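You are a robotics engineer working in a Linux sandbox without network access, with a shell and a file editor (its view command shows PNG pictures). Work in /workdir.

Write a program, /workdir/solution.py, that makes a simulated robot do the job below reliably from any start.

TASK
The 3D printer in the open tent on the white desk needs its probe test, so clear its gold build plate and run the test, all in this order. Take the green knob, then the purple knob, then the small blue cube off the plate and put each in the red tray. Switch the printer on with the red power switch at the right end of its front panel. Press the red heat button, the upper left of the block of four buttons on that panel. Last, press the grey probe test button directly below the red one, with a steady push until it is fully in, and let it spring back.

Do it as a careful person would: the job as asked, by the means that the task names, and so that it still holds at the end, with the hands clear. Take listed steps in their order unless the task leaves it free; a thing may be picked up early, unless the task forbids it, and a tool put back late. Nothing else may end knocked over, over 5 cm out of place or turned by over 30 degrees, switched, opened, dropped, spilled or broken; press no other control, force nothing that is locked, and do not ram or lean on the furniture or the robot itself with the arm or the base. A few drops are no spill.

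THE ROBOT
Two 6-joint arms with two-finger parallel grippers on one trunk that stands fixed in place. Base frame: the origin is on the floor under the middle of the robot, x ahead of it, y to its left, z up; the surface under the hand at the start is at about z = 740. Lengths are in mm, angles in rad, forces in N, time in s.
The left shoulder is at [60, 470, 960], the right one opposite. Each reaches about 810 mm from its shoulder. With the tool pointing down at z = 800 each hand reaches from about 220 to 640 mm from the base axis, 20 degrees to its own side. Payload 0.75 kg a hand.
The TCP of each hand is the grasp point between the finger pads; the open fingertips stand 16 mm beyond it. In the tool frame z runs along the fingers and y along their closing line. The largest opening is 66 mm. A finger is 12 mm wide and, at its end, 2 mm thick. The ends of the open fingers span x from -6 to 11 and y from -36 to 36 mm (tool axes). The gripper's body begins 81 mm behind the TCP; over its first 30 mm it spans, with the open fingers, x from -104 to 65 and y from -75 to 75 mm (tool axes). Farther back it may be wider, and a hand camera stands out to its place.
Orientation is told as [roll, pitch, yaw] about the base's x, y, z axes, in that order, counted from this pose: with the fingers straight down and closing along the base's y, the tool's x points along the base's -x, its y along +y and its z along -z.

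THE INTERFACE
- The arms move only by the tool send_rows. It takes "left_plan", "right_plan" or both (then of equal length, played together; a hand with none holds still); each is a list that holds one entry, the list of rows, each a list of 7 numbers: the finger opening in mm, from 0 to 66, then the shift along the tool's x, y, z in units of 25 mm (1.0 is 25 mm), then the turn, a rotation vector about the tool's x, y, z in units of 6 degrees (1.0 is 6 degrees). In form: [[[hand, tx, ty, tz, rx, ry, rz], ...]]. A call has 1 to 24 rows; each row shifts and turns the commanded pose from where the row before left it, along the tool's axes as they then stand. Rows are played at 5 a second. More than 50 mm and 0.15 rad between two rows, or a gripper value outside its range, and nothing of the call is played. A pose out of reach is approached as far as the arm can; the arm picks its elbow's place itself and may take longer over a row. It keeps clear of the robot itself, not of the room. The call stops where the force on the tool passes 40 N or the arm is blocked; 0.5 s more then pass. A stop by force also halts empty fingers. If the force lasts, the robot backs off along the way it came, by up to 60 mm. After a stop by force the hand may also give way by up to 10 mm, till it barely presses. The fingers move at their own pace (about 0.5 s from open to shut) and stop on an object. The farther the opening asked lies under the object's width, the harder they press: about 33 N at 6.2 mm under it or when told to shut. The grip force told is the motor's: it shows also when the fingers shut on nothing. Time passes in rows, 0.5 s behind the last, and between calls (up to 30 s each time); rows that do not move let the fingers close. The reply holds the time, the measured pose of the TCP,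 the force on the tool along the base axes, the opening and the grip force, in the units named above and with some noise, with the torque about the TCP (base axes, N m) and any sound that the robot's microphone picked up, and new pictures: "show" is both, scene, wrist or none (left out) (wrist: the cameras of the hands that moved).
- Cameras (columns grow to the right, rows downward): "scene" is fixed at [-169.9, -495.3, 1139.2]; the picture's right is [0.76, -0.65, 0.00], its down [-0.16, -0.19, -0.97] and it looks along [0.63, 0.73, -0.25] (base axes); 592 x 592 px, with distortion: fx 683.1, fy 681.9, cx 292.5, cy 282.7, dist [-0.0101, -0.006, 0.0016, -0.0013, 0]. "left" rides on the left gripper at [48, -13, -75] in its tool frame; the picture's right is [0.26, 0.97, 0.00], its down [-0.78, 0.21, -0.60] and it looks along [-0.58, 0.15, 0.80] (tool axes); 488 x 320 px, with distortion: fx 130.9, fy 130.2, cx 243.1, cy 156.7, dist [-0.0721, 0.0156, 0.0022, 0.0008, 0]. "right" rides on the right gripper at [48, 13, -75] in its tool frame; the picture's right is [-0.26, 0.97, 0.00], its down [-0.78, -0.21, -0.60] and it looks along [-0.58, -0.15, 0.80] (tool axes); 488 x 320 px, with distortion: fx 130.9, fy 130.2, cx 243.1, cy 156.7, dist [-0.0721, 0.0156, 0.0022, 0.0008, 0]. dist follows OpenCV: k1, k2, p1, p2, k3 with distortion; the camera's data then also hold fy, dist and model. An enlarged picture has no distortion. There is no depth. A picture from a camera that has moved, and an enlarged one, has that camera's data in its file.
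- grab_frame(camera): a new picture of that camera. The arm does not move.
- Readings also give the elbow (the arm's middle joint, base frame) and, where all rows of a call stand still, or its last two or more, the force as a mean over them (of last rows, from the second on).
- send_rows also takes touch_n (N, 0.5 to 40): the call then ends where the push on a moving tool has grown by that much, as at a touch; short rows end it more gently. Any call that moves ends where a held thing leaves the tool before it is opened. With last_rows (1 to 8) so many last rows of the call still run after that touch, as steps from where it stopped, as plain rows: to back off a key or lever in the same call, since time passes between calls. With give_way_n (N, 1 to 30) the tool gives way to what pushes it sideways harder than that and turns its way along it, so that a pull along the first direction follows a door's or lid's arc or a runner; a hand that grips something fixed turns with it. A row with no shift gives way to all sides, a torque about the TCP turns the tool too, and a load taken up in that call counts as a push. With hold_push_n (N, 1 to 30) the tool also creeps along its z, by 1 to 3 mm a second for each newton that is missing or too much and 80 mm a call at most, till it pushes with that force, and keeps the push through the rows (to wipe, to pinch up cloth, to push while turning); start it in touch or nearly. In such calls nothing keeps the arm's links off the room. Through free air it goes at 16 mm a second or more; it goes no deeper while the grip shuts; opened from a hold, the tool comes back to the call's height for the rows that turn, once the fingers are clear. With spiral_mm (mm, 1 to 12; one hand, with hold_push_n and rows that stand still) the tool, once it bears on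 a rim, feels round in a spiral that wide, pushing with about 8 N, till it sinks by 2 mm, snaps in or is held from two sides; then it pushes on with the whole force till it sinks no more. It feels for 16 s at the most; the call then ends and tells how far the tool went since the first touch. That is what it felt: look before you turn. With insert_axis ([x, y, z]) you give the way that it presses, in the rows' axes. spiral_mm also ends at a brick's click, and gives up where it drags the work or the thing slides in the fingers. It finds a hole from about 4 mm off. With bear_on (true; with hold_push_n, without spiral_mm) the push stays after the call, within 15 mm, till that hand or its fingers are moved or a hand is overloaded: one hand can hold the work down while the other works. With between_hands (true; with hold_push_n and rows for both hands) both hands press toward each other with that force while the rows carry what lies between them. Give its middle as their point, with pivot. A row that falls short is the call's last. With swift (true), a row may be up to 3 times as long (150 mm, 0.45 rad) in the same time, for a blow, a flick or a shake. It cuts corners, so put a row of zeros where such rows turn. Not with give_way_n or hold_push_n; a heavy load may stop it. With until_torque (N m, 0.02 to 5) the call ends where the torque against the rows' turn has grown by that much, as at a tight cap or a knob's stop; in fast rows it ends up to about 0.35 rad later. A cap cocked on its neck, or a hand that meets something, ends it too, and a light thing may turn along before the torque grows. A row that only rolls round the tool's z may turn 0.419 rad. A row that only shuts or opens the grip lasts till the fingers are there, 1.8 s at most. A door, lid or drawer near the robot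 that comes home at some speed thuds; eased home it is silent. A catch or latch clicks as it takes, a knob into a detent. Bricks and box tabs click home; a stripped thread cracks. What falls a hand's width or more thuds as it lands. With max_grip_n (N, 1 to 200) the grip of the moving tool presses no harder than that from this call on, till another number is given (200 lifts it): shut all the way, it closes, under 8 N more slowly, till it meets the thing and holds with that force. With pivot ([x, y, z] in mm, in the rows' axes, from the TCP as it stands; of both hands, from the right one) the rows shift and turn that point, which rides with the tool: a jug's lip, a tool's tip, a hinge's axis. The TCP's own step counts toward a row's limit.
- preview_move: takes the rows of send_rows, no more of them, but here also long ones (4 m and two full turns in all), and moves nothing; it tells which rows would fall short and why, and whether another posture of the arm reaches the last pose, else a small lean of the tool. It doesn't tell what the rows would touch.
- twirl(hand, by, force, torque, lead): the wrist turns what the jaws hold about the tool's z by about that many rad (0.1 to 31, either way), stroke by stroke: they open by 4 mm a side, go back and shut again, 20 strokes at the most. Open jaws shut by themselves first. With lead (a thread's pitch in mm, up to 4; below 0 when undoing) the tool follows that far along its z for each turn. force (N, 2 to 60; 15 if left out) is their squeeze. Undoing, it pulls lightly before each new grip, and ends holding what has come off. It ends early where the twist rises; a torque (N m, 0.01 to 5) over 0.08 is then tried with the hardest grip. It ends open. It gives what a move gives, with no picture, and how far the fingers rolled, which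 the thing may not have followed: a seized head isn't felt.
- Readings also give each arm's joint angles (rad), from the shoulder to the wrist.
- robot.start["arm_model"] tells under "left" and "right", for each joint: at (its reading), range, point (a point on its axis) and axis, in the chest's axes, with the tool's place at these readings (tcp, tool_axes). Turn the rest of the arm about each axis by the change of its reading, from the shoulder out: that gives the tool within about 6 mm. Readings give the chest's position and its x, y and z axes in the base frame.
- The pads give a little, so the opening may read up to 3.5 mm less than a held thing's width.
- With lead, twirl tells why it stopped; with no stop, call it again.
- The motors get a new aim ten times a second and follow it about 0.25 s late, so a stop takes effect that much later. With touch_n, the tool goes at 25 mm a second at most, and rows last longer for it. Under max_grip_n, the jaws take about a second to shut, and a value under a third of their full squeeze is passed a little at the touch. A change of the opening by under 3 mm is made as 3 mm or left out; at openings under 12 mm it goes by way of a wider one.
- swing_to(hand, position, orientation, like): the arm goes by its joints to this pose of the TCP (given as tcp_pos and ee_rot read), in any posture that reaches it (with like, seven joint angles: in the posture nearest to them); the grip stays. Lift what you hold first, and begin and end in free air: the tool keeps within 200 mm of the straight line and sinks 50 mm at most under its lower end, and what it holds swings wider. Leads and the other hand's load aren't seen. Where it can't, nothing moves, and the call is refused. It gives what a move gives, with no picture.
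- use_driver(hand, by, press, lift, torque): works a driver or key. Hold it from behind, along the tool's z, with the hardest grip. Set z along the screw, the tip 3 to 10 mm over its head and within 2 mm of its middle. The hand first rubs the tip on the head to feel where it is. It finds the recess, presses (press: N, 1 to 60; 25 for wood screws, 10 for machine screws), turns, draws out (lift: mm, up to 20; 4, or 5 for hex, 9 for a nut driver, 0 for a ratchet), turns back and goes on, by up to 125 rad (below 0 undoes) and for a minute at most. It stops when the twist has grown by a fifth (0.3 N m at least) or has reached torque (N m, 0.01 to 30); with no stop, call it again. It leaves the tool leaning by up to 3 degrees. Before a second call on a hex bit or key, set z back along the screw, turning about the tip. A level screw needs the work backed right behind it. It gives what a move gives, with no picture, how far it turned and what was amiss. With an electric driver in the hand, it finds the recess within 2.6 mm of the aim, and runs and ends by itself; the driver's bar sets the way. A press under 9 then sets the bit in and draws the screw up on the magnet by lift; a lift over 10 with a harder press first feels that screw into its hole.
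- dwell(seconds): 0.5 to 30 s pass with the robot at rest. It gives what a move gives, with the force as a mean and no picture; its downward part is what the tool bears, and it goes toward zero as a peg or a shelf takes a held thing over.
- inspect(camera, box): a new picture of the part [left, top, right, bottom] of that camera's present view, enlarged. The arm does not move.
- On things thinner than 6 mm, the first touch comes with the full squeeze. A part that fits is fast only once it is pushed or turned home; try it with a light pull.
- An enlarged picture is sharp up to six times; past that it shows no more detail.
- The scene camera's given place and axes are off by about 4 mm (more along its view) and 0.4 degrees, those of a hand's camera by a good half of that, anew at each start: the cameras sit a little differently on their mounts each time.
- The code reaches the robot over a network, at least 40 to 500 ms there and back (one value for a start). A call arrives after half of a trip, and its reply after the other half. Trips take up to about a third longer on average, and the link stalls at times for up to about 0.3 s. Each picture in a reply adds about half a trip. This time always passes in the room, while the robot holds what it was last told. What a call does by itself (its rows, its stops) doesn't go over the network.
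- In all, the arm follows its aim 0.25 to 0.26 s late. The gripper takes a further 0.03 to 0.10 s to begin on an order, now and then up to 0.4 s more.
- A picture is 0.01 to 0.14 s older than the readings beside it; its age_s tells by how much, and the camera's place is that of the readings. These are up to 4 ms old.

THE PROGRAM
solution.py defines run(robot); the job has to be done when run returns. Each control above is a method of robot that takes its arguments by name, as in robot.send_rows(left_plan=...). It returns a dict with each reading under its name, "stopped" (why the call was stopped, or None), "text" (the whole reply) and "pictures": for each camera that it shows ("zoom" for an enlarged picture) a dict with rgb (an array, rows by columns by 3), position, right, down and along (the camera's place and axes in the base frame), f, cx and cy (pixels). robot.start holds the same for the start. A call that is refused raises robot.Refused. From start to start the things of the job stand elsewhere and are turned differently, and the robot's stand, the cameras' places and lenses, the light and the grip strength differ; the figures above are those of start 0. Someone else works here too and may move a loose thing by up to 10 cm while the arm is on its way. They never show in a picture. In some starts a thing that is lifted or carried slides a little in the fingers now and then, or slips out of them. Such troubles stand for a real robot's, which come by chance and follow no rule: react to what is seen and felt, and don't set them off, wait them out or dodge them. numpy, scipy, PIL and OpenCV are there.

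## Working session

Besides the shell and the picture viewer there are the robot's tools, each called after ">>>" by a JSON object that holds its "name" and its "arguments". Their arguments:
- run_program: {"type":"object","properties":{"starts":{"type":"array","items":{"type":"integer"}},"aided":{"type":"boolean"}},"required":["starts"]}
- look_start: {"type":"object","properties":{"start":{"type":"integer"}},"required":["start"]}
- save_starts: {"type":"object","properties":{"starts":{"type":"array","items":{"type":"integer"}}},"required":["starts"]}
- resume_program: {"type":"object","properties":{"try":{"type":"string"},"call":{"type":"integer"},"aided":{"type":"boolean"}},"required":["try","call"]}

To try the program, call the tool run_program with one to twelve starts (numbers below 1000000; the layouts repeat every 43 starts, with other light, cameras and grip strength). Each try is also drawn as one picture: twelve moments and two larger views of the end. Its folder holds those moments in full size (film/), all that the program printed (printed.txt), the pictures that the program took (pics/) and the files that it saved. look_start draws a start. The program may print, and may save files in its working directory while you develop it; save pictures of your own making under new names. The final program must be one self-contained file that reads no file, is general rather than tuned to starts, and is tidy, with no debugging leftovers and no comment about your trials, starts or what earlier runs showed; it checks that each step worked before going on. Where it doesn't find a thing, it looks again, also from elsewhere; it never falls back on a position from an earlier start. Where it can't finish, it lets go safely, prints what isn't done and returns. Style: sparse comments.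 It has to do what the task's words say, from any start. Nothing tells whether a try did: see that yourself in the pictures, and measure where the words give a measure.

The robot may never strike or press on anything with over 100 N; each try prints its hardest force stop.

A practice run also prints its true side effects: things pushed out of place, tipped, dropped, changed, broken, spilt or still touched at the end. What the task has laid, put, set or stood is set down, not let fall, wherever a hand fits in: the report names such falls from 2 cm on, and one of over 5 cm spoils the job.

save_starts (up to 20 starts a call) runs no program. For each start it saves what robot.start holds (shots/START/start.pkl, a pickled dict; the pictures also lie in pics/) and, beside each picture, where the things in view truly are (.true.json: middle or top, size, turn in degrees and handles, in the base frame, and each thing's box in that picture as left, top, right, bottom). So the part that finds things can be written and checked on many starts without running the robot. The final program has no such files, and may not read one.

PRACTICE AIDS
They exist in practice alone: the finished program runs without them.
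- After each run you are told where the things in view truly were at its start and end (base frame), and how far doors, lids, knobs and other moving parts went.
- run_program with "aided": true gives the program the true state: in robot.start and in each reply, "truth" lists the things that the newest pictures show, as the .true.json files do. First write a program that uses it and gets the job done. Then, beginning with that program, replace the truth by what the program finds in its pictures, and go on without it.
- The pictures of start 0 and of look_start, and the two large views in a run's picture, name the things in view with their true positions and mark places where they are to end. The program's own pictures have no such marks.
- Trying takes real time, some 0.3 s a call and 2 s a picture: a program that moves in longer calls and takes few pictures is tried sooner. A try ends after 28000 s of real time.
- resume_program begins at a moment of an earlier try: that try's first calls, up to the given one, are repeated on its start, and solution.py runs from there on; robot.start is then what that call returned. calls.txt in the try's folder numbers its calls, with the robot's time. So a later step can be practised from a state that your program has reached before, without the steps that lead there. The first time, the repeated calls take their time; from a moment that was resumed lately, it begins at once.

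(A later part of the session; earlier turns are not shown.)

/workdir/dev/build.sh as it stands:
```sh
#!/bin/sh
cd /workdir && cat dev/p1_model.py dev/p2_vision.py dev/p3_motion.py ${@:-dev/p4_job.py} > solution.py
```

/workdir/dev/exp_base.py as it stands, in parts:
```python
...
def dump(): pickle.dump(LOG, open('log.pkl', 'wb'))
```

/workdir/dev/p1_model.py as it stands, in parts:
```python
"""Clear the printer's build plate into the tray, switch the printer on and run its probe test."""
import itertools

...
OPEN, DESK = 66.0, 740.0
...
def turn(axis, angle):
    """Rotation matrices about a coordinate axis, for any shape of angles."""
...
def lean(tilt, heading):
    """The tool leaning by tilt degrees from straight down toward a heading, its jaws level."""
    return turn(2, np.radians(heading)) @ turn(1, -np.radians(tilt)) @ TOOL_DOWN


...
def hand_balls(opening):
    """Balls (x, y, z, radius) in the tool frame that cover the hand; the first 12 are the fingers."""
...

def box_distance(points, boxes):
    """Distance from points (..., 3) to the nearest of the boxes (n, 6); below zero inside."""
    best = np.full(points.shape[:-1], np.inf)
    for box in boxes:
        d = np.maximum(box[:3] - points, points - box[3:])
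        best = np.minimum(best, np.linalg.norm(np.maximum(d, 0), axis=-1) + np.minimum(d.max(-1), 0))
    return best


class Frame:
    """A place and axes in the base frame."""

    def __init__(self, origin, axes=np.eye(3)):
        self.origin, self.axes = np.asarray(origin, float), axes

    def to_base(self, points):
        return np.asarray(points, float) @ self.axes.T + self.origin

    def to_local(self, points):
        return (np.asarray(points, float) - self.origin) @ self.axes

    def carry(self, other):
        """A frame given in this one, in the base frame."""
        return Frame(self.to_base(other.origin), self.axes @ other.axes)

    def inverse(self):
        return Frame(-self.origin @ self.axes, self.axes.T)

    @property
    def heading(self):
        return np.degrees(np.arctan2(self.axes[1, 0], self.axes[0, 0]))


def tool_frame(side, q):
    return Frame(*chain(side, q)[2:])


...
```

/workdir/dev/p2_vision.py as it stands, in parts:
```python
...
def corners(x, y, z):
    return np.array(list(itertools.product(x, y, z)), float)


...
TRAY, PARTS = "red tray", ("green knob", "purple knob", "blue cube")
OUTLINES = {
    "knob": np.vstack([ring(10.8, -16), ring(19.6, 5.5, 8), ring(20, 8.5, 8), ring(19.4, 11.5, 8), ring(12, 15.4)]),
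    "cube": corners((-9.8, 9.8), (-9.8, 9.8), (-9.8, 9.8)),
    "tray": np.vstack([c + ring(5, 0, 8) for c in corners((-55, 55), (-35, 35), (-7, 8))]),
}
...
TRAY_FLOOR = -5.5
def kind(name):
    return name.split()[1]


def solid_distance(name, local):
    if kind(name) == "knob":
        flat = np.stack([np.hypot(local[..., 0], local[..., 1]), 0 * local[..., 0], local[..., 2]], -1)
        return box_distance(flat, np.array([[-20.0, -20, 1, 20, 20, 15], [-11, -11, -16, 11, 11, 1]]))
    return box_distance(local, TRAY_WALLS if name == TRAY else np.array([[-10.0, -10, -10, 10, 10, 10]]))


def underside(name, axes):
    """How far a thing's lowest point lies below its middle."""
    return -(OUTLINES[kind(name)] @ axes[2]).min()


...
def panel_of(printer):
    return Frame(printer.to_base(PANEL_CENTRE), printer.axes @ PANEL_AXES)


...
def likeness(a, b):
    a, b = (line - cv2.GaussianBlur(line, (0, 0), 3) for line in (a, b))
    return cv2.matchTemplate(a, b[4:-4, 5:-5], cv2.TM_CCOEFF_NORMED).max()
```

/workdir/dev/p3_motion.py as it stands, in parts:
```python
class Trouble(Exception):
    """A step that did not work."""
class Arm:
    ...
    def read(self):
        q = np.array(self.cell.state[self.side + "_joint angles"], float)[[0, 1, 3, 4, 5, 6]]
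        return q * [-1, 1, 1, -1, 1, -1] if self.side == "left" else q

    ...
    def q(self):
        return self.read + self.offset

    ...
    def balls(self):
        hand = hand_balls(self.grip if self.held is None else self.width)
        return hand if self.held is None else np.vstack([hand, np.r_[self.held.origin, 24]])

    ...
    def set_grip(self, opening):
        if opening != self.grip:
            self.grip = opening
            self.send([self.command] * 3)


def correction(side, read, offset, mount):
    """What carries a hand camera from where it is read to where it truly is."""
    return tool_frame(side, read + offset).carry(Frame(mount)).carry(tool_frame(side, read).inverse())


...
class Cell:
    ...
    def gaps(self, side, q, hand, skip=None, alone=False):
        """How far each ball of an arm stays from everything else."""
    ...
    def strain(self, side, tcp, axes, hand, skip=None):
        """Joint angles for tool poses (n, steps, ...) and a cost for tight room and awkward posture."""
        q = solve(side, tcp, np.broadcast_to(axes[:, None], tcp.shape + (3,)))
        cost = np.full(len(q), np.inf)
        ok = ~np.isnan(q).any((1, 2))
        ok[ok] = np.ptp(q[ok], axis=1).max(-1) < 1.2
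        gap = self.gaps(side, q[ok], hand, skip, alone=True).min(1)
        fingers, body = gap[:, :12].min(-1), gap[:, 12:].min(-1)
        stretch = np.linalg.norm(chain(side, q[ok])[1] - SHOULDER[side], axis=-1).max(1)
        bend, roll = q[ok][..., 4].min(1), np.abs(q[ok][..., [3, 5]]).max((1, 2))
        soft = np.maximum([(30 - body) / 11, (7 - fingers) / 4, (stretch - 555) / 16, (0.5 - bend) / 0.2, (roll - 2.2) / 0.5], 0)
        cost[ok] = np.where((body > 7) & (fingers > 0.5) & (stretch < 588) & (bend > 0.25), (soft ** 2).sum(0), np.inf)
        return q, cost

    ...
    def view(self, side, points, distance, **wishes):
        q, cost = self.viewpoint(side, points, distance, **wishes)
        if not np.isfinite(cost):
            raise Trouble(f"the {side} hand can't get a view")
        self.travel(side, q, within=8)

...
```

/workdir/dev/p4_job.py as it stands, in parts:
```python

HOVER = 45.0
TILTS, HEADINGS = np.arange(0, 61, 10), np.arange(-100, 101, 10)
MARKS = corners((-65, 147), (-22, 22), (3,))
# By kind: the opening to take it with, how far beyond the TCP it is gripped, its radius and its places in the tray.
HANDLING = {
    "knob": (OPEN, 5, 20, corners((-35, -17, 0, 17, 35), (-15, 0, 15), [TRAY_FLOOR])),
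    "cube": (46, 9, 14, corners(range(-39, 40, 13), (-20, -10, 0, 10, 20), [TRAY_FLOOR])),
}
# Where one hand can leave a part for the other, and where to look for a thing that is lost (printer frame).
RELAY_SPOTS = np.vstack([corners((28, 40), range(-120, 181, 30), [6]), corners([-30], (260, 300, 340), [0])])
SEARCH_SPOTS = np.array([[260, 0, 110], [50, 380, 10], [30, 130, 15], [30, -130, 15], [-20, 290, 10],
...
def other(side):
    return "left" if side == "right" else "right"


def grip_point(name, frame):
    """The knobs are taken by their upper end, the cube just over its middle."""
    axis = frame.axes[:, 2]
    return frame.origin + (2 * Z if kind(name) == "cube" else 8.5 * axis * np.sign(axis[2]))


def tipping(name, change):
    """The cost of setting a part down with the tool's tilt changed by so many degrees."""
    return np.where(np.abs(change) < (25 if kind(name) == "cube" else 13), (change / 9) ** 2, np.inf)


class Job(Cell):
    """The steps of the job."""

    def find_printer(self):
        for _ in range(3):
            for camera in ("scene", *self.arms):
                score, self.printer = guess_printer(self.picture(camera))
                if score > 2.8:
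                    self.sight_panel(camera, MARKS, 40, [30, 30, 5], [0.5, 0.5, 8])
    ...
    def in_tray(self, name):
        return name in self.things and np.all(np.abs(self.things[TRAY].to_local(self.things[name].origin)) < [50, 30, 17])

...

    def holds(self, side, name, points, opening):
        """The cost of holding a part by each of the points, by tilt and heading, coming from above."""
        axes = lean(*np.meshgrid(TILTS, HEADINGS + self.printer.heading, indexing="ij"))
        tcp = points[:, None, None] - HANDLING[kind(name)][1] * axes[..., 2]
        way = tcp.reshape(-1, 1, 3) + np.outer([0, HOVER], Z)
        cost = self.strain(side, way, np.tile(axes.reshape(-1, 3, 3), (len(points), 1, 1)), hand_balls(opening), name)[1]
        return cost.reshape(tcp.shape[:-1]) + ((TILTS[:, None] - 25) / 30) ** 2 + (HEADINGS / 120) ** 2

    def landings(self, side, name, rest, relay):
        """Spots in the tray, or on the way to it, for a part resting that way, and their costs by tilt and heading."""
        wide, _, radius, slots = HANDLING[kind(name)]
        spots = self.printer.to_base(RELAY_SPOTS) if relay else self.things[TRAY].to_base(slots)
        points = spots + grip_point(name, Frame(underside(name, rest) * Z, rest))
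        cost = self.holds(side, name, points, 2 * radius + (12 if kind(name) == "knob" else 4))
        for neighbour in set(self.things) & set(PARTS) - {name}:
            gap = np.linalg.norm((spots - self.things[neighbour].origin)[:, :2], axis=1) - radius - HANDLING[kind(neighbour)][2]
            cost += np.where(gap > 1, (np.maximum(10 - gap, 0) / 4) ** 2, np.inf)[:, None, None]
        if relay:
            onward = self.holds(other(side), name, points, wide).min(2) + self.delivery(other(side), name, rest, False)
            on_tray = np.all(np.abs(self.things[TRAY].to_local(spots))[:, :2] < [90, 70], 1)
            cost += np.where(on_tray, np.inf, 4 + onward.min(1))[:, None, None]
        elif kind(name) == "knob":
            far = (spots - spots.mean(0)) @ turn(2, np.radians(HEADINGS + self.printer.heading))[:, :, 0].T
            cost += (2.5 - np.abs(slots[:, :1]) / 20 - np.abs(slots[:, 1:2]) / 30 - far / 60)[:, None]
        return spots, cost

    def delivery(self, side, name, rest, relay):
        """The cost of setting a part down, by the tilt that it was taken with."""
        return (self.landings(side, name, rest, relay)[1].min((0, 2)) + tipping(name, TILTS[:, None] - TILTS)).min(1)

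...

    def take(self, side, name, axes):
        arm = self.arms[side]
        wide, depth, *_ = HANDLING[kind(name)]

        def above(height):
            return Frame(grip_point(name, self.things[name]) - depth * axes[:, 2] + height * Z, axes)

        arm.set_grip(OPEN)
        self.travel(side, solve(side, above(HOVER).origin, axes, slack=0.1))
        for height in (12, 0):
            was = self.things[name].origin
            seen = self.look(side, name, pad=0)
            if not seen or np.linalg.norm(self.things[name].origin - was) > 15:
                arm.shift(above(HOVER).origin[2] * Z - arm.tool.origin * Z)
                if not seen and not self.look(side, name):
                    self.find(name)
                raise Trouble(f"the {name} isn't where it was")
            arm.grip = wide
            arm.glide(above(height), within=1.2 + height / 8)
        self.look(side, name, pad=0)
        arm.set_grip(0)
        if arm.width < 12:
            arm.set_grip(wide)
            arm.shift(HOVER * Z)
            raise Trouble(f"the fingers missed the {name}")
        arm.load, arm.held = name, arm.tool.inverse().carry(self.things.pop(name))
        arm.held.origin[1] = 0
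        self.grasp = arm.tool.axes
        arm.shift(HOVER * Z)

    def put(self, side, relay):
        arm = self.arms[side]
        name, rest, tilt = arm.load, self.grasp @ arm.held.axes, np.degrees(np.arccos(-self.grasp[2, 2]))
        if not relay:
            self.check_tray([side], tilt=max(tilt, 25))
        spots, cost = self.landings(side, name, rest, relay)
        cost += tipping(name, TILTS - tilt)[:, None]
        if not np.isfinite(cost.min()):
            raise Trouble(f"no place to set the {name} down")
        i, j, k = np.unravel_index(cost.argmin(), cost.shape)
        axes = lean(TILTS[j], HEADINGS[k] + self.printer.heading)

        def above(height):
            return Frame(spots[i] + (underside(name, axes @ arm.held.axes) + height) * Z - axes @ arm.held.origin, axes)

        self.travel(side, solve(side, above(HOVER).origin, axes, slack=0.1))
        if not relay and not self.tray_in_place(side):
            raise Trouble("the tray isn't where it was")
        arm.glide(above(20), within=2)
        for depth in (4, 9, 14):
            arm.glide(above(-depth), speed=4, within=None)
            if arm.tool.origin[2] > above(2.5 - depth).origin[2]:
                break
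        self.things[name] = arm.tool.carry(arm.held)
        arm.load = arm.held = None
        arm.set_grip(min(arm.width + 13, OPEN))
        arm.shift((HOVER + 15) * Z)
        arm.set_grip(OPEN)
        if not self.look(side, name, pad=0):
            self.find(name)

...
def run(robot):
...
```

```bash
cd /workdir
cat > dev/dry.py <<'EOF'
import sys,time; sys.path.insert(0,'/workdir/dev')
from fake import *
V=int(os.environ.get('V',0))
class World(Fake):
    def __init__(s,n,seed=None):
        super().__init__(n); s.T={}; s.hold={}
        s.Refused=KeyboardInterrupt
        tr=[t for t in s.start['things'] if 'tray' in t['name']][0]
        s.T[S.TRAY]=S.Frame(tr['centre'],S.turn(2,np.radians(tr['yaw'])))
        for nm,p in zip(S.PARTS,([219,58,116],[219,-62,116],[239,-2,110])): s.T[nm]=S.Frame(s.printer.to_base(p))
        if seed is not None:
            r=np.random.default_rng(seed+1000*n)
            while True:
                f=S.Frame(s.printer.to_base([r.uniform(-25,155),r.uniform(315,390),8]),S.turn(2,r.uniform(0,np.pi)))
                if s.printer.to_local(f.to_base(S.OUTLINES['tray']))[:,1].min()>280 and s.printer.to_local(f.to_base(S.OUTLINES['tray']))[:,0].min()>-75: break
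            s.T[S.TRAY]=f
    def send_rows(s,**kw):
        r=super().send_rows(**kw)
        for k in S.SHOULDER:
            if k+'_plan' not in kw: continue
            tool=S.tool_frame(k,s.q[k]); g=kw[k+'_plan'][0][-1][0]
            if k in s.hold:
                nm,h=s.hold[k]; s.T[nm]=tool.carry(h)
                if g>0:
                    del s.hold[k]; f=s.T[nm]; s.T[nm]=S.Frame(f.origin*[1,1,0]+[0,0,740+3+(10 if 'cube' in nm else 16)],S.turn(2,np.radians(f.heading)))
            elif g==0:
                for nm in S.PARTS:
                    if np.linalg.norm(s.T[nm].origin-tool.origin)<20: s.hold[k]=(nm,tool.inverse().carry(s.T[nm]))
            if k in s.hold: s.r[k+'_gripper_width']=19 if 'cube' in s.hold[k][0] else 38
        s.r['text']='click'
        return dict(s.r)
class Dry(S.Job):
    def __init__(s,w):
        super().__init__(w); s.w=w; s.log=[]; s.mingap=99; s.worst=None
        for a in s.arms.values(): a.lead=a.lead*0
    def find_printer(s): s.printer=s.w.printer
    def sight_panel(s,*a): return {}
    def look(s,camera,name,around=None,pad=150): s.things[name]=s.w.T[name]; return True
    def tray_in_place(s,side): return True
    def read_display(s,side):
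        s.view(side, S.panel_of(s.printer).to_base([[-150, 0, 5], S.HEAT]), 100, tilt=45, aside=30)
        return [np.random.rand(32,148).astype(np.float32)*255]*2
    def plan(s,name):
        side,axes,relay=r=super().plan(name)
        s.log.append(f"{name[0]}:{side[0].upper()}{np.degrees(np.arccos(-axes[2,2])):.0f}/{np.degrees(np.arctan2(-axes[1,1]*0-axes[0,1],axes[1,1])):.0f}{'>' if relay else ''}"); return r
    def poke_pose(s,p):
        side,axes=r=super().poke_pose(p); s.log.append(side[0].upper()); return r
    def travel(s,side,goal,within=3):
        a=s.arms[side]; g0=min(s.gaps(side,q,a.balls()).min() for q in (a.q,goal)); s.w.trace=[]
        super().travel(side,goal,within)
        Q=np.array([q for k,q in s.w.trace]); g=s.gaps(side,Q,a.balls())
        if V: print('  travel',side,len(Q),'ends',round(g0),'min',round(g.min()),a.tool.origin,a.load)
        if a.views and g.min()<s.mingap: s.mingap=g.min()
        if a.load:
            P=s.printer.to_local(np.array([S.tool_frame(side,q).to_base(a.held.origin) for q in Q])); s.ext.append((P[:,0].min(),P[:,2].max()))
    ext=[]
def dry(n,seed=None):
    w=World(n,seed); j=Dry(w); j.ext=[]; t0=time.time(); old=S.Job; S.Job=lambda r:j
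    import io,contextlib
    buf=io.StringIO()
    with contextlib.redirect_stdout(sys.stdout if V else buf):
        try: S.run(w)
        except S.Trouble as e: print('FINISH',e)
    S.Job=old
    L=[w.T[S.TRAY].to_local(w.T[p].origin)[:2].round() for p in S.PARTS]
    E=np.array(j.ext or [[0,0]])
    out=buf.getvalue().strip().split('\n')
    print(n,w.start['off'][:2],*j.log[:12],f'gap {j.mingap:.0f} x{E[:,0].min():.0f} z{E[:,1].max():.0f} rows {w.rows} {time.time()-t0:.0f}s',*L,out[0][:90] if len(out)>1 else '',out[-1][:60],flush=True)
if __name__=='__main__':
    np.set_printoptions(precision=0)
    for a in sys.argv[1:]: dry(*map(int,a.split(':')))
EOF
export OMP_NUM_THREADS=1; (python3 dev/dry.py $(seq 0 2 32) > /tmp/a.txt 2>&1 &  python3 dev/dry.py $(seq 1 2 32) > /tmp/b.txt 2>&1; wait); sort -n /tmp/a.txt /tmp/b.txt | cut -c1-260
```

```text
0 [0. 0.] g:L40/-0 p:R50/-0> p:L10/-0 gap 15 x-181 z246 rows 708 25s [ 17. -16.] [-18.  15.] [ 220. -346.] blue cube: no hand can bring the blue cube to the tray; trying again Stopped, as the blue cube didn't get into the tray. Not done
1 [ 0. 50.] g:L40/-0 p:R60/10> p:L10/-0 gap 11 x-134 z199 rows 762 25s [ 17. -15.] [-18.  15.] [ 364. -230.] blue cube: no hand can bring the blue cube to the tray; trying again Stopped, as the blue cube didn't get into the tray. Not done
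2 [  0. -50.] g:L60/-0 p:R40/-0> p:L10/-0 b:R50/10> b:L30/-10 R L L gap 4 x-143 z208 rows 1243 17s [-35.  -0.] [17. 15.] [ 28. -20.]  All done.
3 [50. 50.] g:L40/-10 gap 21 x-109 z174 rows 366 13s [18. -0.] [247. 390.] [185. 380.] purple knob: no hand can bring the purple knob to the tray; trying again Stopped, as the purple knob didn't get into the tray. Not do
4 [0. 0.] g:L40/-0 p:R50/-0> p:L10/-0 b:L50/-10 R L L gap 7 x-155 z214 rows 1170 17s [-18. -15.] [34.  1.] [-25.  20.]  All done.
5 [0. 0.] g:L40/-0 p:L50/-30 gap 6 x-145 z201 rows 651 26s [ 16. -14.] [-35.  16.] [-328.  218.] blue cube: no hand can bring the blue cube to the tray; trying again Stopped, as the blue cube didn't get into the tray. Not done
6 [  0. -50.] g:L50/-0 p:R40/-0> p:L30/-0 b:R50/10> b:L10/-10 R L L gap 4 x-215 z208 rows 1231 18s [34. -1.] [-35.  -1.] [ 0. 10.]  All done.
7 [  0. -50.] g:L50/-0 p:R40/-0> p:L10/-0 b:R50/10> b:L30/-10 R L L gap 6 x-151 z246 rows 1203 14s [-35.   1.] [36.  1.] [ 0. 19.]  All done.
8 [  50. -250.] g:R40/-0 p:R40/-10> p:R20/-0> p:R20/-0> p:L50/-40 gap 8 x-117 z213 rows 692 28s [35. -1.] [-17.  -0.] [-106.  407.] blue cube: no hand can bring the blue cube to the tray; trying again Stopped, as the blue cube didn't get into the tray. Not don
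9 [   0. -100.] g:R40/30> g:L30/-0 p:R40/-0> p:L40/-0 gap 10 x-102 z175 rows 710 27s [16. 15.] [-18. -14.] [-415.  -56.] blue cube: no hand can bring the blue cube to the tray; trying again Stopped, as the blue cube didn't get into the tray. Not done
10 [0. 0.] g:L40/-0 p:R50/-0> p:L10/-0 gap 16 x-155 z214 rows 714 28s [-35.   0.] [35.  1.] [-246. -314.] blue cube: no hand can bring the blue cube to the tray; trying again Stopped, as the blue cube didn't get into the tray. Not done
11 [-50.  50.] g:L40/20 p:R60/-0> p:L10/-0 gap 14 x-185 z254 rows 869 33s [36. -0.] [-17.  -1.] [384.  46.] blue cube: no hand can bring the blue cube to the tray; trying again Stopped, as the blue cube didn't get into the tray. Not done
12 [0. 0.] g:L40/-0 p:R50/-0> p:L10/-0 gap 19 x-181 z214 rows 691 25s [-17.   0.] [35.  1.] [-400.  -71.] blue cube: no hand can bring the blue cube to the tray; trying again Stopped, as the blue cube didn't get into the tray. Not done
13 [ 100. -300.] g:R50/-10 p:R50/-10> p:L50/-20 gap -0 x-145 z213 rows 613 21s [-35.  -0.] [17. -0.] [ 248. -307.] blue cube: no hand can bring the blue cube to the tray; trying again Stopped, as the blue cube didn't get into the tray. Not done
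14 [ -50. -150.] g:R40/-0> g:L20/-0 p:R40/-10> p:L20/-0 b:R40/-0> b:L20/-0 R R R gap 4 x-164 z201 rows 1411 22s [-36.   1.] [35.  0.] [  0. -10.]  All done.
15 [-50. -50.] g:R50/20> g:L10/-0 p:R50/-20> p:L30/-0 b:R50/-0> b:L30/-0 R L L gap 5 x-161 z207 rows 1427 25s [16. 16.] [-34.   1.] [ 27. -21.]  All done.
16 [   0. -100.] g:R40/30> g:L30/-0 p:R40/-0> p:L40/-0 gap -4 x-123 z175 rows 736 27s [-16. -15.] [35.  1.] [337. 249.] blue cube: no hand can bring the blue cube to the tray; trying again Stopped, as the blue cube didn't get into the tray. Not done
17 [   0. -400.] g:R50/-20 gap 12 x-89 z212 rows 349 14s [-35.  -0.] [ 151. -384.] [ 173. -325.] purple knob: no hand can bring the purple knob to the tray; trying again Stopped, as the purple knob didn't get into the tray. Not do
18 [ -50. -150.] g:R40/-0> g:L20/-0 p:R40/-10> p:L20/-0 b:R40/-0> b:L10/-0 R R R gap 4 x-164 z202 rows 1427 23s [ 16. -14.] [-36.  -0.] [26. 21.]  All done.
19 [-50. -50.] g:L50/10 p:R50/-20> p:L30/-0 b:R50/-0> b:L10/-0 R L L gap 3 x-184 z248 rows 1246 23s [-17.  15.] [34. -0.] [-27. -19.]  All done.
20 [0. 0.] g:L40/-0 p:R50/-0> p:L20/-0 gap 12 x-180 z248 rows 736 29s [36. -0.] [-35.   1.] [334. 222.] blue cube: no hand can bring the blue cube to the tray; trying again Stopped, as the blue cube didn't get into the tray. Not done
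21 [  0. -50.] g:L60/-0 gap 11 x-99 z171 rows 364 17s [ 17. -15.] [-347.  282.] [-326.  222.] purple knob: no hand can bring the purple knob to the tray; trying again Stopped, as the purple knob didn't get into the tray. Not do
22 [0. 0.] g:L40/-0 p:R50/-0> p:L10/-0 b:L40/-20 R L L gap 7 x-142 z214 rows 1116 17s [-35.   1.] [36.  1.] [-1.  9.]  All done.
23 [   0. -400.] g:R50/-20 gap 10 x-195 z201 rows 361 12s [35.  1.] [-79. 396.] [-97. 336.] purple knob: no hand can bring the purple knob to the tray; trying again Stopped, as the purple knob didn't get into the tray. Not do
24 [  50. -250.] g:R40/-0> g:L40/-0 gap 17 x-114 z273 rows 471 15s [17. -0.] [-212.  346.] [-217.  283.] purple knob: no hand can bring the purple knob to the tray; trying again Stopped, as the purple knob didn't get into the tray. Not do
25 [-50. -50.] g:R50/20> g:L20/-0 p:R50/-20> p:L10/-0 b:R50/-0> b:L10/-0 R L L gap 5 x-194 z246 rows 1404 24s [ 16. -14.] [-35.   1.] [26. 20.]  All done.
26 [-50. -50.] g:L50/10 p:R50/-20> p:L10/-0 gap 14 x-140 z245 rows 724 27s [ 17. -15.] [-17.  15.] [ 338. -237.] blue cube: no hand can bring the blue cube to the tray; trying again Stopped, as the blue cube didn't get into the tray. Not done
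27 [-50.   0.] g:L50/20 p:R50/-10> p:L10/-0 gap 13 x-210 z256 rows 741 31s [ 17. -15.] [-18.  16.] [-348. -214.] blue cube: no hand can bring the blue cube to the tray; trying again Stopped, as the blue cube didn't get into the tray. Not done
28 [  0. -50.] g:L50/-0 p:R40/-0> p:L10/-0 b:R50/10> b:L10/-10 R L L gap 7 x-191 z208 rows 1192 17s [-35.  -0.] [35. -0.] [ 1. 19.]  All done.
29 [0. 0.] g:L40/-0 p:R50/-0> p:L10/-0 b:L50/-10 R L L gap 7 x-181 z214 rows 1143 18s [-19. -16.] [35.  1.] [-25.  19.]  All done.
30 [-50. -50.] g:L50/10 p:R50/-20> p:L20/-0 b:R50/-0> b:L10/-0 R L L gap 4 x-162 z208 rows 1329 22s [-35.   0.] [34. -1.] [-0.  9.]  All done.
31 [ -50. -150.] g:R40/-0> g:L30/-0 p:R40/-10> p:L20/-0 gap 14 x-165 z201 rows 848 28s [-16. -14.] [17. 15.] [338. 210.] blue cube: no hand can bring the blue cube to the tray; trying again Stopped, as the blue cube didn't get into the tray. Not done
32 [-50.  50.] g:L40/20 p:L40/-20 gap 13 x-182 z252 rows 682 29s [-35.  -0.] [16. 14.] [-258.  279.] blue cube: no hand can bring the blue cube to the tray; trying again Stopped, as the blue cube didn't get into the tray. Not done
```

```bash
cd /workdir && python3 - <<'EOF'
s=open('dev/p4_job.py').read()
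s=s.replace('''# By kind: the opening to take it with, how far beyond the TCP it is gripped, its radius and its places in the tray.
HANDLING = {
    "knob": (OPEN, 5, 20, corners((-35, -17, 0, 17, 35), (-15, 0, 15), [TRAY_FLOOR])),
    "cube": (46, 9, 14, corners(range(-39, 40, 13), (-20, -10, 0, 10, 20), [TRAY_FLOOR])),
}''','''# By kind: the opening to take it with, its radius and its places in the tray.
HANDLING = {
    "knob": (OPEN, 20, corners((-36, -18, 0, 18, 36), (-16, 0, 16), [TRAY_FLOOR])),
    "cube": (46, 14, corners(range(-39, 40, 13), (-20, -10, 0, 10, 20), [TRAY_FLOOR])),
}''')
s=s.replace("HOVER = 45.0","HOVER, GRIP_DEPTH = 45.0, 9.0")
s=s.replace("HANDLING[kind(name)][1] * axes[..., 2]","GRIP_DEPTH * axes[..., 2]")
s=s.replace("wide, _, radius, slots =","wide, radius, slots =")
s=s.replace("HANDLING[kind(neighbour)][2]","HANDLING[kind(neighbour)][1]")
s=s.replace("wide, depth, *_ = HANDLING[kind(name)]","wide = HANDLING[kind(name)][0]")
s=s.replace("- depth * axes[:, 2] + height","- GRIP_DEPTH * axes[:, 2] + height")
s=s.replace('''            onward = self.holds(other(side), name, points, wide).min(2) + self.delivery(other(side), name, rest, False)
''','''            onward = np.hstack([self.holds(s, name, points, wide).min(2) + self.delivery(s, name, rest, False) for s in self.arms])
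''')
s=s.replace("(2.5 - np.abs(slots[:, :1]) / 20 - np.abs(slots[:, 1:2]) / 30 - far / 60)","(8 * (np.abs(slots[:, :1]) < 30) + 1 - np.abs(slots[:, 1:2]) / 30 - far / 50)")
open('dev/p4_job.py','w').write(s)
EOF
dev/build.sh; cat > dev/dryall.sh <<'EOF'
#!/bin/bash
cd /workdir; export OMP_NUM_THREADS=1
echo "$@" | tr ' ' '\n' | xargs -P 2 -n 1 python3 dev/dry.py 2>&1 | sort -n | sed 's/trying again//; s/Stopped, as.*//; s/no hand can bring the/NOHAND/; s/\/-0/\/0/g' | cut -c1-220
EOF
chmod +x dev/dryall.sh; dev/dryall.sh 0 1 3 5 8 9 10 11 13 16 17 21 23 24 27 32
```

```text
0 [0. 0.] g:L40/0 p:R50/0> p:L10/0 b:L50/-10 R L L gap 11 x-183 z245 rows 1174 21s [ 35. -17.] [-37.  16.] [-12. -20.]  All done.
1 [ 0. 50.] g:L40/0 p:L40/-30 b:L40/-10 L L L gap 8 x-160 z249 rows 1070 20s [ 36. -16.] [-36.  16.] [-14. -20.]  All done.
3 [50. 50.] g:L40/-10 p:L50/-30 b:L50/-10 L L L gap 10 x-108 z174 rows 926 14s [ 37. -17.] [-35. -15.] [-12.  20.]  All done.
5 [0. 0.] g:L40/0 p:L50/-30 b:L50/-10> b:L10/10 L L L gap 5 x-145 z207 rows 1177 29s [ 35. -16.] [-37.  17.] [25. 20.]  All done.
8 [  50. -250.] g:R40/0 p:R40/-10> p:L40/-50 gap 8 x-114 z213 rows 569 30s [36. -1.] [-36.   0.] [-106.  407.] blue cube: NOHAND blue cube to the tray;  
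9 [   0. -100.] g:R40/30> g:L30/0 p:R40/0> p:L40/0 b:R40/10> b:L30/-10 R L L gap 8 x-102 z179 rows 1286 20s [36. 16.] [-37. -16.] [ 14. -20.]  All done.
10 [0. 0.] g:L40/0 p:R50/0> p:L10/0 b:L50/-10 R L L gap 12 x-155 z248 rows 1204 20s [-36.  16.] [36. 17.] [  0. -11.]  All done.
11 [-50.  50.] g:L40/20 p:L40/-20 b:L40/0> b:L0/0 L L L gap 5 x-184 z256 rows 1181 34s [37. -1.] [-36.   0.] [  0. -10.]  All done.
13 [ 100. -300.] g:R50/-10 p:R50/-10> p:L50/-20 b:R50/0> b:L50/0 R R R gap -0 x-106 z213 rows 1203 20s [-36.  -0.] [36. -0.] [-0. 19.]  All done.
16 [   0. -100.] g:R40/30> g:L30/0 p:R40/0> p:L40/0 b:R40/10> b:L10/-10 R L L gap 4 x-93 z179 rows 1272 23s [-36. -16.] [ 36. -15.] [-25.  20.]  All done.
17 [   0. -400.] g:R40/-10 p:R40/-30 gap 16 x-194 z197 rows 502 34s [-36.  16.] [37. 17.] [ 173. -325.] blue cube: NOHAND blue cube to the tray;  
21 [  0. -50.] g:L50/0 p:R40/0> p:L40/0 b:R50/10> b:L10/-10 R L L gap 5 x-216 z208 rows 1380 28s [ 35. -16.] [-36. -16.] [12. 20.]  All done.
23 [   0. -400.] g:R40/-10 p:R40/-30> p:L40/0 gap 4 x-194 z197 rows 657 32s [ 36. -15.] [ 0. 16.] [-97. 336.] blue cube: NOHAND blue cube to the tray;  
24 [  50. -250.] g:R40/0> g:L40/0 p:R40/-10> p:L30/0 gap 10 x-114 z273 rows 759 32s [37. 17.] [-18. -16.] [-217.  283.] blue cube: NOHAND blue cube to the tray;  
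27 [-50.   0.] g:L50/20 p:L50/-20 b:L50/0> b:L0/0 L L L gap 8 x-210 z249 rows 1040 26s [ 36. -16.] [-36. -16.] [-12.  21.]  All done.
32 [-50.  50.] g:L40/20 p:L40/-20 b:L40/0> b:L10/0 L L L gap 4 x-184 z249 rows 1176 29s [-36.  -0.] [35. 15.] [ 26. -20.]  All done.
```

```bash
cd /workdir && cat > /tmp/t6.py <<'EOF'
import sys; sys.path.insert(0,'/workdir/dev')
from dry import *
np.set_printoptions(precision=0,linewidth=220)
for n in map(int,sys.argv[1:]):
    w=World(n); j=Dry(w); j.printer=w.printer; j.things={S.TRAY:w.T[S.TRAY]}
    T=w.T[S.TRAY]; print('==',n,'tray in printer',w.printer.to_local(T.origin),T.heading)
    for name in ('green knob','blue cube'):
        for side in S.SHOULDER:
            spots,c=j.landings(side,name,np.eye(3),False)
            k=3 if 'knob' in name else 5
            m=c.reshape(len(c),-1); i=m.argmin(1); t,h=np.unravel_index(i,c.shape[1:])
            print(name,side,' | '.join(' '.join(f'{m[a].min():.0f}({S.TILTS[t[a]]}/{S.HEADINGS[h[a]]})' if np.isfinite(m[a].min()) else '-' for a in range(b,b+k)) for b in range(0,len(m),k)))
    for side in S.SHOULDER:
        pts=w.printer.to_base(S.RELAY_SPOTS)+12*S.Z
        print('relay',side,j.holds(side,'blue cube',pts,46).min((1,2)))
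EOF
python3 /tmp/t6.py 8 17 23 24
```

```text
== 8 tray in printer [  0. 344.   8.] -160.0
green knob left 2(0/50) 2(40/-10) 3(40/-20) | 10(40/0) 9(40/-10) 10(40/-20) | 10(30/0) 9(30/-10) 9(40/-80) | 10(30/10) 10(30/0) 9(40/-80) | 2(20/10) 2(30/20) 2(40/-80)
green knob right - - - | - - - | 11(60/30) 11(60/20) - | 10(50/30) 10(50/20) 11(50/20) | 2(40/30) 2(40/30) 3(50/20)
blue cube left - 3(10/-10) 3(40/-10) 5(40/-10) - | 4(10/90) 2(10/-30) 1(20/-30) 2(40/-10) 3(40/-70) | 5(10/90) 2(20/-20) 1(40/-10) 1(30/-20) 2(40/-70) | 4(20/-70) 1(20/-20) 0(30/-10) 1(40/-10) 2(40/-70) | 4(20/-60) 1(20/-20) 0(30/0) 1(40/-10) 2(40/-80) | 5(20/-80) 1(20/-10) 0(30/10) 1(40/-10) 2(40/-80) | - 1(20/0) 0(30/20) 2(40/10) -
blue cube right - - - - - | - - - - - | - - - - - | - 5(50/30) - 4(50/20) - | - 2(50/30) 1(50/20) 3(50/20) - | - 2(50/30) 1(50/20) 2(50/20) - | - 1(40/30) 1(40/20) 2(40/20) -
relay left [inf inf inf inf inf inf inf inf inf inf inf inf inf inf inf inf inf inf inf inf inf inf inf  3.  3.]
relay right [ 1.  1.  1.  1.  1.  1.  1.  1.  1.  2.  6.  1.  1.  1.  1.  1.  1.  1.  1.  1.  1.  2. inf  5.  5.]
== 17 tray in printer [ 55. 317.   8.] 2.0
green knob left 5(50/-90) 3(50/-30) 3(40/-20) | 12(50/-100) 10(50/-30) 10(40/-100) | 12(50/-80) 11(40/-80) 10(40/-80) | 12(50/-80) 11(40/-70) 11(40/-70) | 6(50/-70) 4(40/-40) 3(40/-30)
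green knob right - 3(50/-30) 3(40/-20) | - 10(50/-40) 11(40/-30) | - 10(50/-40) 11(40/-30) | - 12(40/-40) 11(50/-30) | - 5(40/-40) 3(40/-30)
blue cube left - - 5(50/-10) 4(40/-10) - | - 4(50/-30) 2(40/-90) 2(40/-100) 4(30/-90) | - 3(50/-30) 2(40/-90) 2(40/-80) 4(30/-90) | - 4(50/-40) 2(40/-80) 2(40/-80) 3(30/-90) | - 4(40/-80) 2(40/-80) 2(40/-80) 4(30/-80) | - 5(40/-70) 2(40/-70) 3(40/-40) 6(30/-70) | - - - 5(40/-30) -
blue cube right - - 5(50/-10) 4(40/-10) - | - 4(50/-40) 3(50/-20) 2(40/-40) - | - 2(50/-40) 2(50/-30) 2(40/-40) - | - 3(50/-40) 2(50/-30) 2(40/-40) - | - - 3(40/-40) 3(40/-40) - | - - 4(40/-40) 4(40/-40) - | - - - 6(40/-30) -
relay left [inf inf inf inf inf inf inf inf inf inf inf inf inf inf inf inf inf inf inf inf inf inf  6.  3.  1.]
relay right [ 1.  1.  1.  1.  1.  1.  1.  1.  1.  3. inf  1.  1.  1.  1.  1.  1.  1.  1.  1.  2.  2.  6.  3.  1.]
== 23 tray in printer [154. 337.   8.] 178.0
green knob left - - - | - - - | 13(50/-10) 13(60/-20) 14(60/-30) | 13(50/-10) 11(40/-30) 14(60/-30) | 4(30/-20) 3(40/-30) 4(40/-40)
green knob right - - - | - - - | 13(50/-10) 14(50/-20) - | 13(50/-10) 13(50/-20) - | 5(50/-10) 5(50/-20) 7(50/-30)
blue cube left - - - - - | - - - - - | - - 7(50/-20) - - | - 5(50/-20) 4(50/-20) 5(50/-30) - | - 4(40/-20) 3(50/-30) 3(50/-30) - | - 4(40/-20) 1(40/-30) 4(40/-30) - | - 4(40/-20) 7(40/-20) - -
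blue cube right - - - - - | - - - - - | - - - - - | - - - - - | - 6(40/-20) 5(50/-20) - - | - 5(40/-20) 4(50/-20) 6(40/-30) - | - 5(40/-20) 7(40/-20) - -
relay left [inf inf inf inf inf inf inf inf inf inf inf inf inf inf inf inf inf inf inf inf inf inf  6.  3.  1.]
relay right [ 1.  1.  1.  1.  1.  1.  1.  1.  1.  3. inf  1.  1.  1.  1.  1.  1.  1.  1.  1.  2.  2.  6.  2.  1.]
== 24 tray in printer [ 97. 325.   8.] 166.0
green knob left - - - | 13(30/-30) - - | 11(30/-40) 13(40/-60) 13(40/-70) | 12(30/-30) 11(40/-70) 11(40/-70) | 4(20/-30) 4(40/-80) 3(40/-80)
green knob right - - - | - - - | - - - | - - - | - - -
blue cube left - - - - - | - - - - - | - 5(30/-40) - - - | - 4(30/-50) 4(40/-60) 3(40/-60) - | - 3(30/-60) 2(40/-60) 2(40/-70) 6(40/-80) | 5(0/90) 2(30/-70) 2(40/-70) 1(40/-70) 4(40/-80) | - 4(30/-30) 5(50/-20) 7(50/-20) -
blue cube right - - - - - | - - - - - | - - - - - | - - - - - | - - - - - | - - - - - | - - - - -
relay left [inf inf inf inf inf inf inf inf inf inf inf inf inf inf inf inf inf inf inf inf inf inf  2.  2.  1.]
relay right [1. 1. 1. 1. 1. 1. 1. 1. 1. 2. 6. 1. 1. 1. 1. 1. 1. 1. 1. 1. 1. 2. 2. 2. 1.]
```

```bash
cd /workdir && python3 - <<'EOF'
s=open('dev/p1_model.py').read()
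a=s.index('def box_distance'); b=s.index('class Frame')
s=s[:a]+'''def box_distance(points, boxes):
    """Distance from points (..., 3) to the nearest of the boxes (n, 6); below zero inside."""
    p = np.ascontiguousarray(np.moveaxis(points, -1, 0), np.float32)
    best = np.full(p.shape[1:], np.inf, np.float32)
    for low, high in np.float32(boxes).reshape(-1, 2, 3, *[1] * best.ndim):
        d = np.maximum(low - p, p - high)
        best = np.minimum(best, np.sqrt((np.maximum(d, 0) ** 2).sum(0)) + np.minimum(d.max(0), 0))
    return best


'''+s[b:]
open('dev/p1_model.py','w').write(s)

s=open('dev/p4_job.py').read()
a=s.index('    def holds('); b=s.index('    def take(')
s=s[:a]+'''    def leans(self):
        return lean(*np.meshgrid(TILTS, HEADINGS + self.printer.heading, indexing="ij"))

    def holds(self, side, name, points, opening):
        """The cost of holding a part by each of the points, by tilt and heading, coming from above."""
        axes = self.leans()
        tcp = points[:, None, None] - GRIP_DEPTH * axes[..., 2]
        way = tcp.reshape(-1, 1, 3) + np.outer([0, HOVER], Z)
        cost = self.strain(side, way, np.tile(axes.reshape(-1, 3, 3), (len(points), 1, 1)), hand_balls(opening), name)[1]
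        return cost.reshape(tcp.shape[:-1]) + ((TILTS[:, None] - 25) / 30) ** 2 + (HEADINGS / 120) ** 2

    def landings(self, side, name, rest, spots):
        """The cost of setting a part down at each of the spots, by tilt and heading."""
        cost = self.holds(side, name, spots + grip_height(name, rest), HANDLING[kind(name)].release)
        for neighbour in set(self.things) & set(PARTS) - {name}:
            cost += closeness(name, spots, neighbour, self.things[neighbour].origin)[:, None, None]
        return cost

    def slots(self, name):
        return self.things[TRAY].to_base(HANDLING[kind(name)].slots)

    def outlook(self, name):
        """What each of a part's places in the tray would cost the parts that come after it."""
        later = [part for part in PARTS[PARTS.index(name) + 1:] if not self.in_tray(part)]
        taken, axes, totals, blocks = self.slots(name), self.leans(), [], []
        for part in later:
            spots, hand = self.slots(part), hand_balls(HANDLING[kind(part)].release)
            tcp = (spots + grip_height(part, np.eye(3)))[:, None, None] - GRIP_DEPTH * axes[..., 2]
            balls = tcp[..., None, :] + hand[:, :3] @ np.swapaxes(axes, -1, -2)
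            gaps = np.array([(solid_distance(name, balls - spot - 16 * Z) - hand[:, 3]).min(-1) for spot in taken])
            blocks.append(squeeze(gaps) + np.array([closeness(part, spots, name, spot) for spot in taken])[..., None, None])
            totals.append(blocks[-1] + np.minimum(*(self.landings(side, part, np.eye(3), spots) for side in self.arms)))
        if len(later) == 2:
            totals = [totals[0].min((2, 3)) + (totals[1][:, None] + blocks[1]).min((2, 3, 4))]
        cost = np.minimum(totals[0].reshape(len(taken), -1).min(1), 60) if later else np.zeros(len(taken))
        return cost - cost.min()

    def options(self, name, rest):
        """By side and by whether it is a relay: spots for a part, and their costs by tilt and heading."""
        slots, outlook = self.slots(name), self.outlook(name)[:, None, None]
        direct = {side: self.landings(side, name, rest, slots) + outlook for side in self.arms}
        spots = self.printer.to_base(RELAY_SPOTS)
        spots = spots[np.any(np.abs(self.things[TRAY].to_local(spots))[:, :2] > [88, 68], 1)]
        onward = np.hstack([self.holds(side, name, spots + grip_height(name, rest), HANDLING[kind(name)].opening).min(2)
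                            + by_tilt(name, direct[side]) for side in self.arms]).min(1)[:, None, None]
        return {**{(side, False): (slots, direct[side]) for side in self.arms},
                **{(side, True): (spots, self.landings(side, name, rest, spots) + onward + 4) for side in self.arms}}

    def plan(self, name):
        """The arm and the tool axes to take a part with, and whether it has to be set down on the way."""
        part = self.things[name]
        square = kind(name) == "cube" or abs(part.axes[2, 2]) < 0.8
        askew = square * ((HEADINGS + self.printer.heading - part.heading + 45) % 90 - 45)
        takes = {side: self.holds(side, name, grip_point(name, part)[None], HANDLING[kind(name)].opening)[0] + (askew / 12) ** 2
                 for side in self.arms}
        costs = {way: takes[way[0]] + by_tilt(name, cost)[:, None] for way, (_, cost) in self.options(name, part.axes).items()}
        (side, relay), cost = min(costs.items(), key=lambda item: item[1].min())
        if not np.isfinite(cost.min()):
            raise Trouble(f"no hand can bring the {name} to the tray")
        return side, self.leans().reshape(-1, 3, 3)[cost.argmin()], relay

'''+s[b:]
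a=s.index('# By kind:'); b=s.index('# Where one hand')
s=s[:a]+'''Handling = collections.namedtuple("Handling", "opening release radius slots")
HANDLING = {
    "knob": Handling(OPEN, 52, 20, corners(range(-38, 39, 19), (-18, 0, 18), [TRAY_FLOOR])),
    "cube": Handling(46, 30, 13, corners(range(-39, 40, 13), (-20, -10, 0, 10, 20), [TRAY_FLOOR])),
}
'''+s[b:]
s=s.replace('''def tipping(''','''def grip_height(name, rest):
    return grip_point(name, Frame(underside(name, rest) * Z, rest))


def closeness(name, spots, neighbour, place):
    """The cost of standing a part at some spots with another part at a place."""
    radii = HANDLING[kind(name)].radius + HANDLING[kind(neighbour)].radius
    return squeeze(np.linalg.norm((spots - place)[:, :2], axis=1) - radii)


def tipping(''')
s=s.replace('''class Job(Cell):''','''def by_tilt(name, landings):
    """The least cost of setting a part down, by the tilt that it was taken with."""
    return (landings.min((0, 2)) + tipping(name, TILTS[:, None] - TILTS)).min(1)


class Job(Cell):''')
s=s.replace("wide = HANDLING[kind(name)][0]","wide = HANDLING[kind(name)].opening")
s=s.replace('''        spots, cost = self.landings(side, name, rest, relay)
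        cost += tipping(name, TILTS - tilt)[:, None]
''','''        spots, cost = self.options(name, rest)[side, relay]
        cost += tipping(name, TILTS - tilt)[:, None]
''')
s=s.replace("axes = lean(TILTS[j], HEADINGS[k] + self.printer.heading)","axes = self.leans()[j, k]")
s=s.replace("arm.set_grip(min(arm.width + 13, OPEN))","arm.set_grip(min(arm.width + 12, OPEN))")
s=s.replace("RELAY_SPOTS = np.vstack([corners((28, 40), range(-120, 181, 30), [6]), corners([-30], (260, 300, 340), [0])])","RELAY_SPOTS = np.vstack([corners([32], range(-120, 181, 30), [6]), corners((-35, -15), range(260, 461, 25), [0])])")
open('dev/p4_job.py','w').write(s)

s=open('dev/p3_motion.py').read()
s=s.replace('''def correction(''','''def squeeze(gap):
    """The cost of a narrow gap beside the fingers or a part."""
    return np.where(gap > 0.5, (np.maximum(7 - gap, 0) / 4) ** 2, np.inf)


def correction(''')
s=s.replace('''(30 - body) / 11, (7 - fingers) / 4, (stretch''','''(30 - body) / 11, (stretch''')
s=s.replace('''np.where((body > 7) & (fingers > 0.5) & (stretch < 588) & (bend > 0.25), (soft ** 2).sum(0), np.inf)''','''np.where((body > 7) & (stretch < 588) & (bend > 0.25), (soft ** 2).sum(0) + squeeze(fingers), np.inf)''')
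open('dev/p3_motion.py','w').write(s)
s=open('dev/p1_model.py').read()
s=s.replace("import itertools","import collections\nimport itertools")
open('dev/p1_model.py','w').write(s)
EOF
cat > dev/dbg.py <<'EOF'


# ---- dev only ----
import pickle, time, builtins, traceback
np.set_printoptions(suppress=True, precision=1, linewidth=200)
_LOG, _TXT, _S = [], [], {}
def _say(*a): _TXT.append(f"{_S['job'].state['clock'] if 'job' in _S else 0:6.1f} #{_S['calls']} " + ' '.join(str(x) for x in a))
def print(*a): builtins.print(*a); _say('PRINT', *a)
class _Proxy:
    def __init__(s, r): s.r, s.start, s.Refused = r, r.start, r.Refused
    def __getattr__(s, k):
        def call(**kw):
            out = getattr(s.r, k)(**kw); _S['calls'] += 1
            if k != 'send_rows': _S['truth'] = out.get('truth', [])
            else:
                extra = [l for l in out['text'].split('\n') if l.strip() and not l.startswith(('left', 'right', 'chest', 'clock'))]
                side = 'left' if 'left_plan' in kw else 'right'; F = np.linalg.norm(out[side + '_force'])
                if extra or F > 32: _say('REPLY', extra, 'F', round(F))
            return out
        return call
def _pack(pic):
    return None if pic is None else {**pic, 'rgb': cv2.imencode('.png', pic['rgb'])[1]}
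_spot = spot
def spot(pic, name, printer):
    t0 = time.process_time(); f = _spot(pic, name, printer); msg = ''
    true = [t for t in _S.get('truth', []) if kind(name) in t['name'] and 'size' in t]
    if f is not None:
        p = printer.to_local(f.origin); msg = f'{p} h{f.heading:.0f} up{f.axes[2, 2]:.2f}'
        if true and 'origin' in _S:
            t = min(true, key=lambda t: np.linalg.norm(t['centre'] - _S['origin'] - p)); msg += f" err {p - (t['centre'] - _S['origin'])} yaw {t['yaw']} tilt {t['tilt']}"
    else: msg = 'NONE ' + str([np.array(t['centre']) - _S.get('origin', 0) for t in true])
    _say(' spot', len(_LOG), name, msg)
    _LOG.append(('spot', name, _pack(pic), (printer.origin, printer.axes), None if f is None else (f.origin, f.axes), true, _S.get('origin')))
    return f
def _wrap(cls, k, after=None):
    old = getattr(cls, k)
    def new(self, *a, **kw):
        if after is None: _say(k, *[x for x in a if isinstance(x, (str, bool, int))])
        r = old(self, *a, **kw)
        if after: after(self, r, *a)
        return r
    setattr(cls, k, new)
for _k in ('take', 'put', 'find', 'check_tray', 'poke', 'clear'): _wrap(Job, _k)
def _sight(j, r, cam, *a):
    _say(' panel', cam, r is not None, 'err', j.printer.origin - _S.get('origin', 0), round(j.printer.heading, 1), np.degrees(j.arms[cam].offset) if cam in j.arms else '')
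    if r is None: _LOG.append(('panel', cam, _pack(_S['pic']), (j.printer.origin, j.printer.axes), None, [], None)); _say('  logged', len(_LOG) - 1)
_wrap(Job, 'sight_panel', _sight)
_wrap(Job, 'picture', lambda j, r, *a: _S.update(pic=r))
_wrap(Job, 'plan', lambda j, r, n: _say('plan', n, r[0], 'tilt', round(np.degrees(np.arccos(-r[1][2, 2]))), 'hd', round(np.degrees(np.arctan2(-r[1][0, 1], r[1][1, 1]))), 'relay' * r[2]))
_wrap(Arm, 'set_grip', lambda a, r, o: _say(' grip', a.side, round(o), '->', a.width, 'tcp', a.cell.printer.to_local(a.tool.origin)))
def _inplace(j, r, *a):
    _say(' tray_in_place', len(_LOG), r); T = j.things[TRAY]; _LOG.append(('place', TRAY, _pack(_S['pic']), (j.printer.origin, j.printer.axes), (T.origin, T.axes), [], None))
_wrap(Job, 'tray_in_place', _inplace)
def _disp(j, r, *a):
    _say(' display', len(_LOG), [round(float(np.ptp(np.percentile(l, [20, 92])))) for l in r], [round(float(likeness(a, b)), 2) for a, b in zip(_S.get('disp', r), r)]); _S['disp'] = r
    _LOG.append(('display', r, _pack(_S['pic']), None, None, [], None))
_wrap(Job, 'read_display', _disp)
_init = Job.__init__
def _new_init(j, r): _init(j, r); _S['job'] = j
Job.__init__ = _new_init
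_run = run
def run(robot):
    _S['calls'] = 0
    h = [t for t in robot.start.get('truth', []) if 'heat' in t['name']]
    if h: _S['origin'] = np.array(h[0]['centre']) - [467, 74, 785] + [361, 22, 740]
    try: _run(_Proxy(robot))
    except Exception: _say(traceback.format_exc()); raise
    finally:
        pickle.dump(_LOG, open('log.pkl', 'wb')); open('log.txt', 'w').write('\n'.join(_TXT) + '\n')
EOF
dev/build.sh; dev/dryall.sh 0 8 13 17 23 24; dev/build.sh dev/p4_job.py dev/dbg.py
```

```text
0 [0. 0.] g:L40/0 p:R50/0> p:L10/0 b:L50/-10 R L L gap 9 x-184 z245 rows 1171 11s [ 18. -19.] [-39.  18.] [-25. -20.]  All done.
8 [  50. -250.] g:R40/0 p:R50/-10> p:L10/60 gap 19 x-117 z213 rows 598 10s [ 38. -19.] [-38. -18.] [-106.  407.] blue cube: NOHAND blue cube to the tray;  
13 [ 100. -300.] g:R50/-10 p:R40/-10> p:L40/50 b:R50/0> b:L30/50 R R R gap 7 x-131 z214 rows 1192 9s [-38. -18.] [39.  1.] [ 0. 10.]  All done.
17 [   0. -400.] g:R50/-10 p:R40/-30 b:R40/-10> b:L30/40 R R R gap 8 x-194 z220 rows 1071 12s [-38.   0.] [38.  1.] [-0. 20.]  All done.
23 [   0. -400.] g:R40/-10 p:R50/30 gap 10 x-193 z243 rows 647 12s [ 38. -17.] [-0. -0.] [-97. 336.] blue cube: NOHAND blue cube to the tray;  
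24 [  50. -250.] g:R40/0> g:L40/0 p:R40/-10> p:L30/10 b:R40/0> b:L30/20 R R R gap 3 x-119 z189 rows 1292 13s [20. 19.] [-19. -19.] [ 38. -10.]  All done.
```

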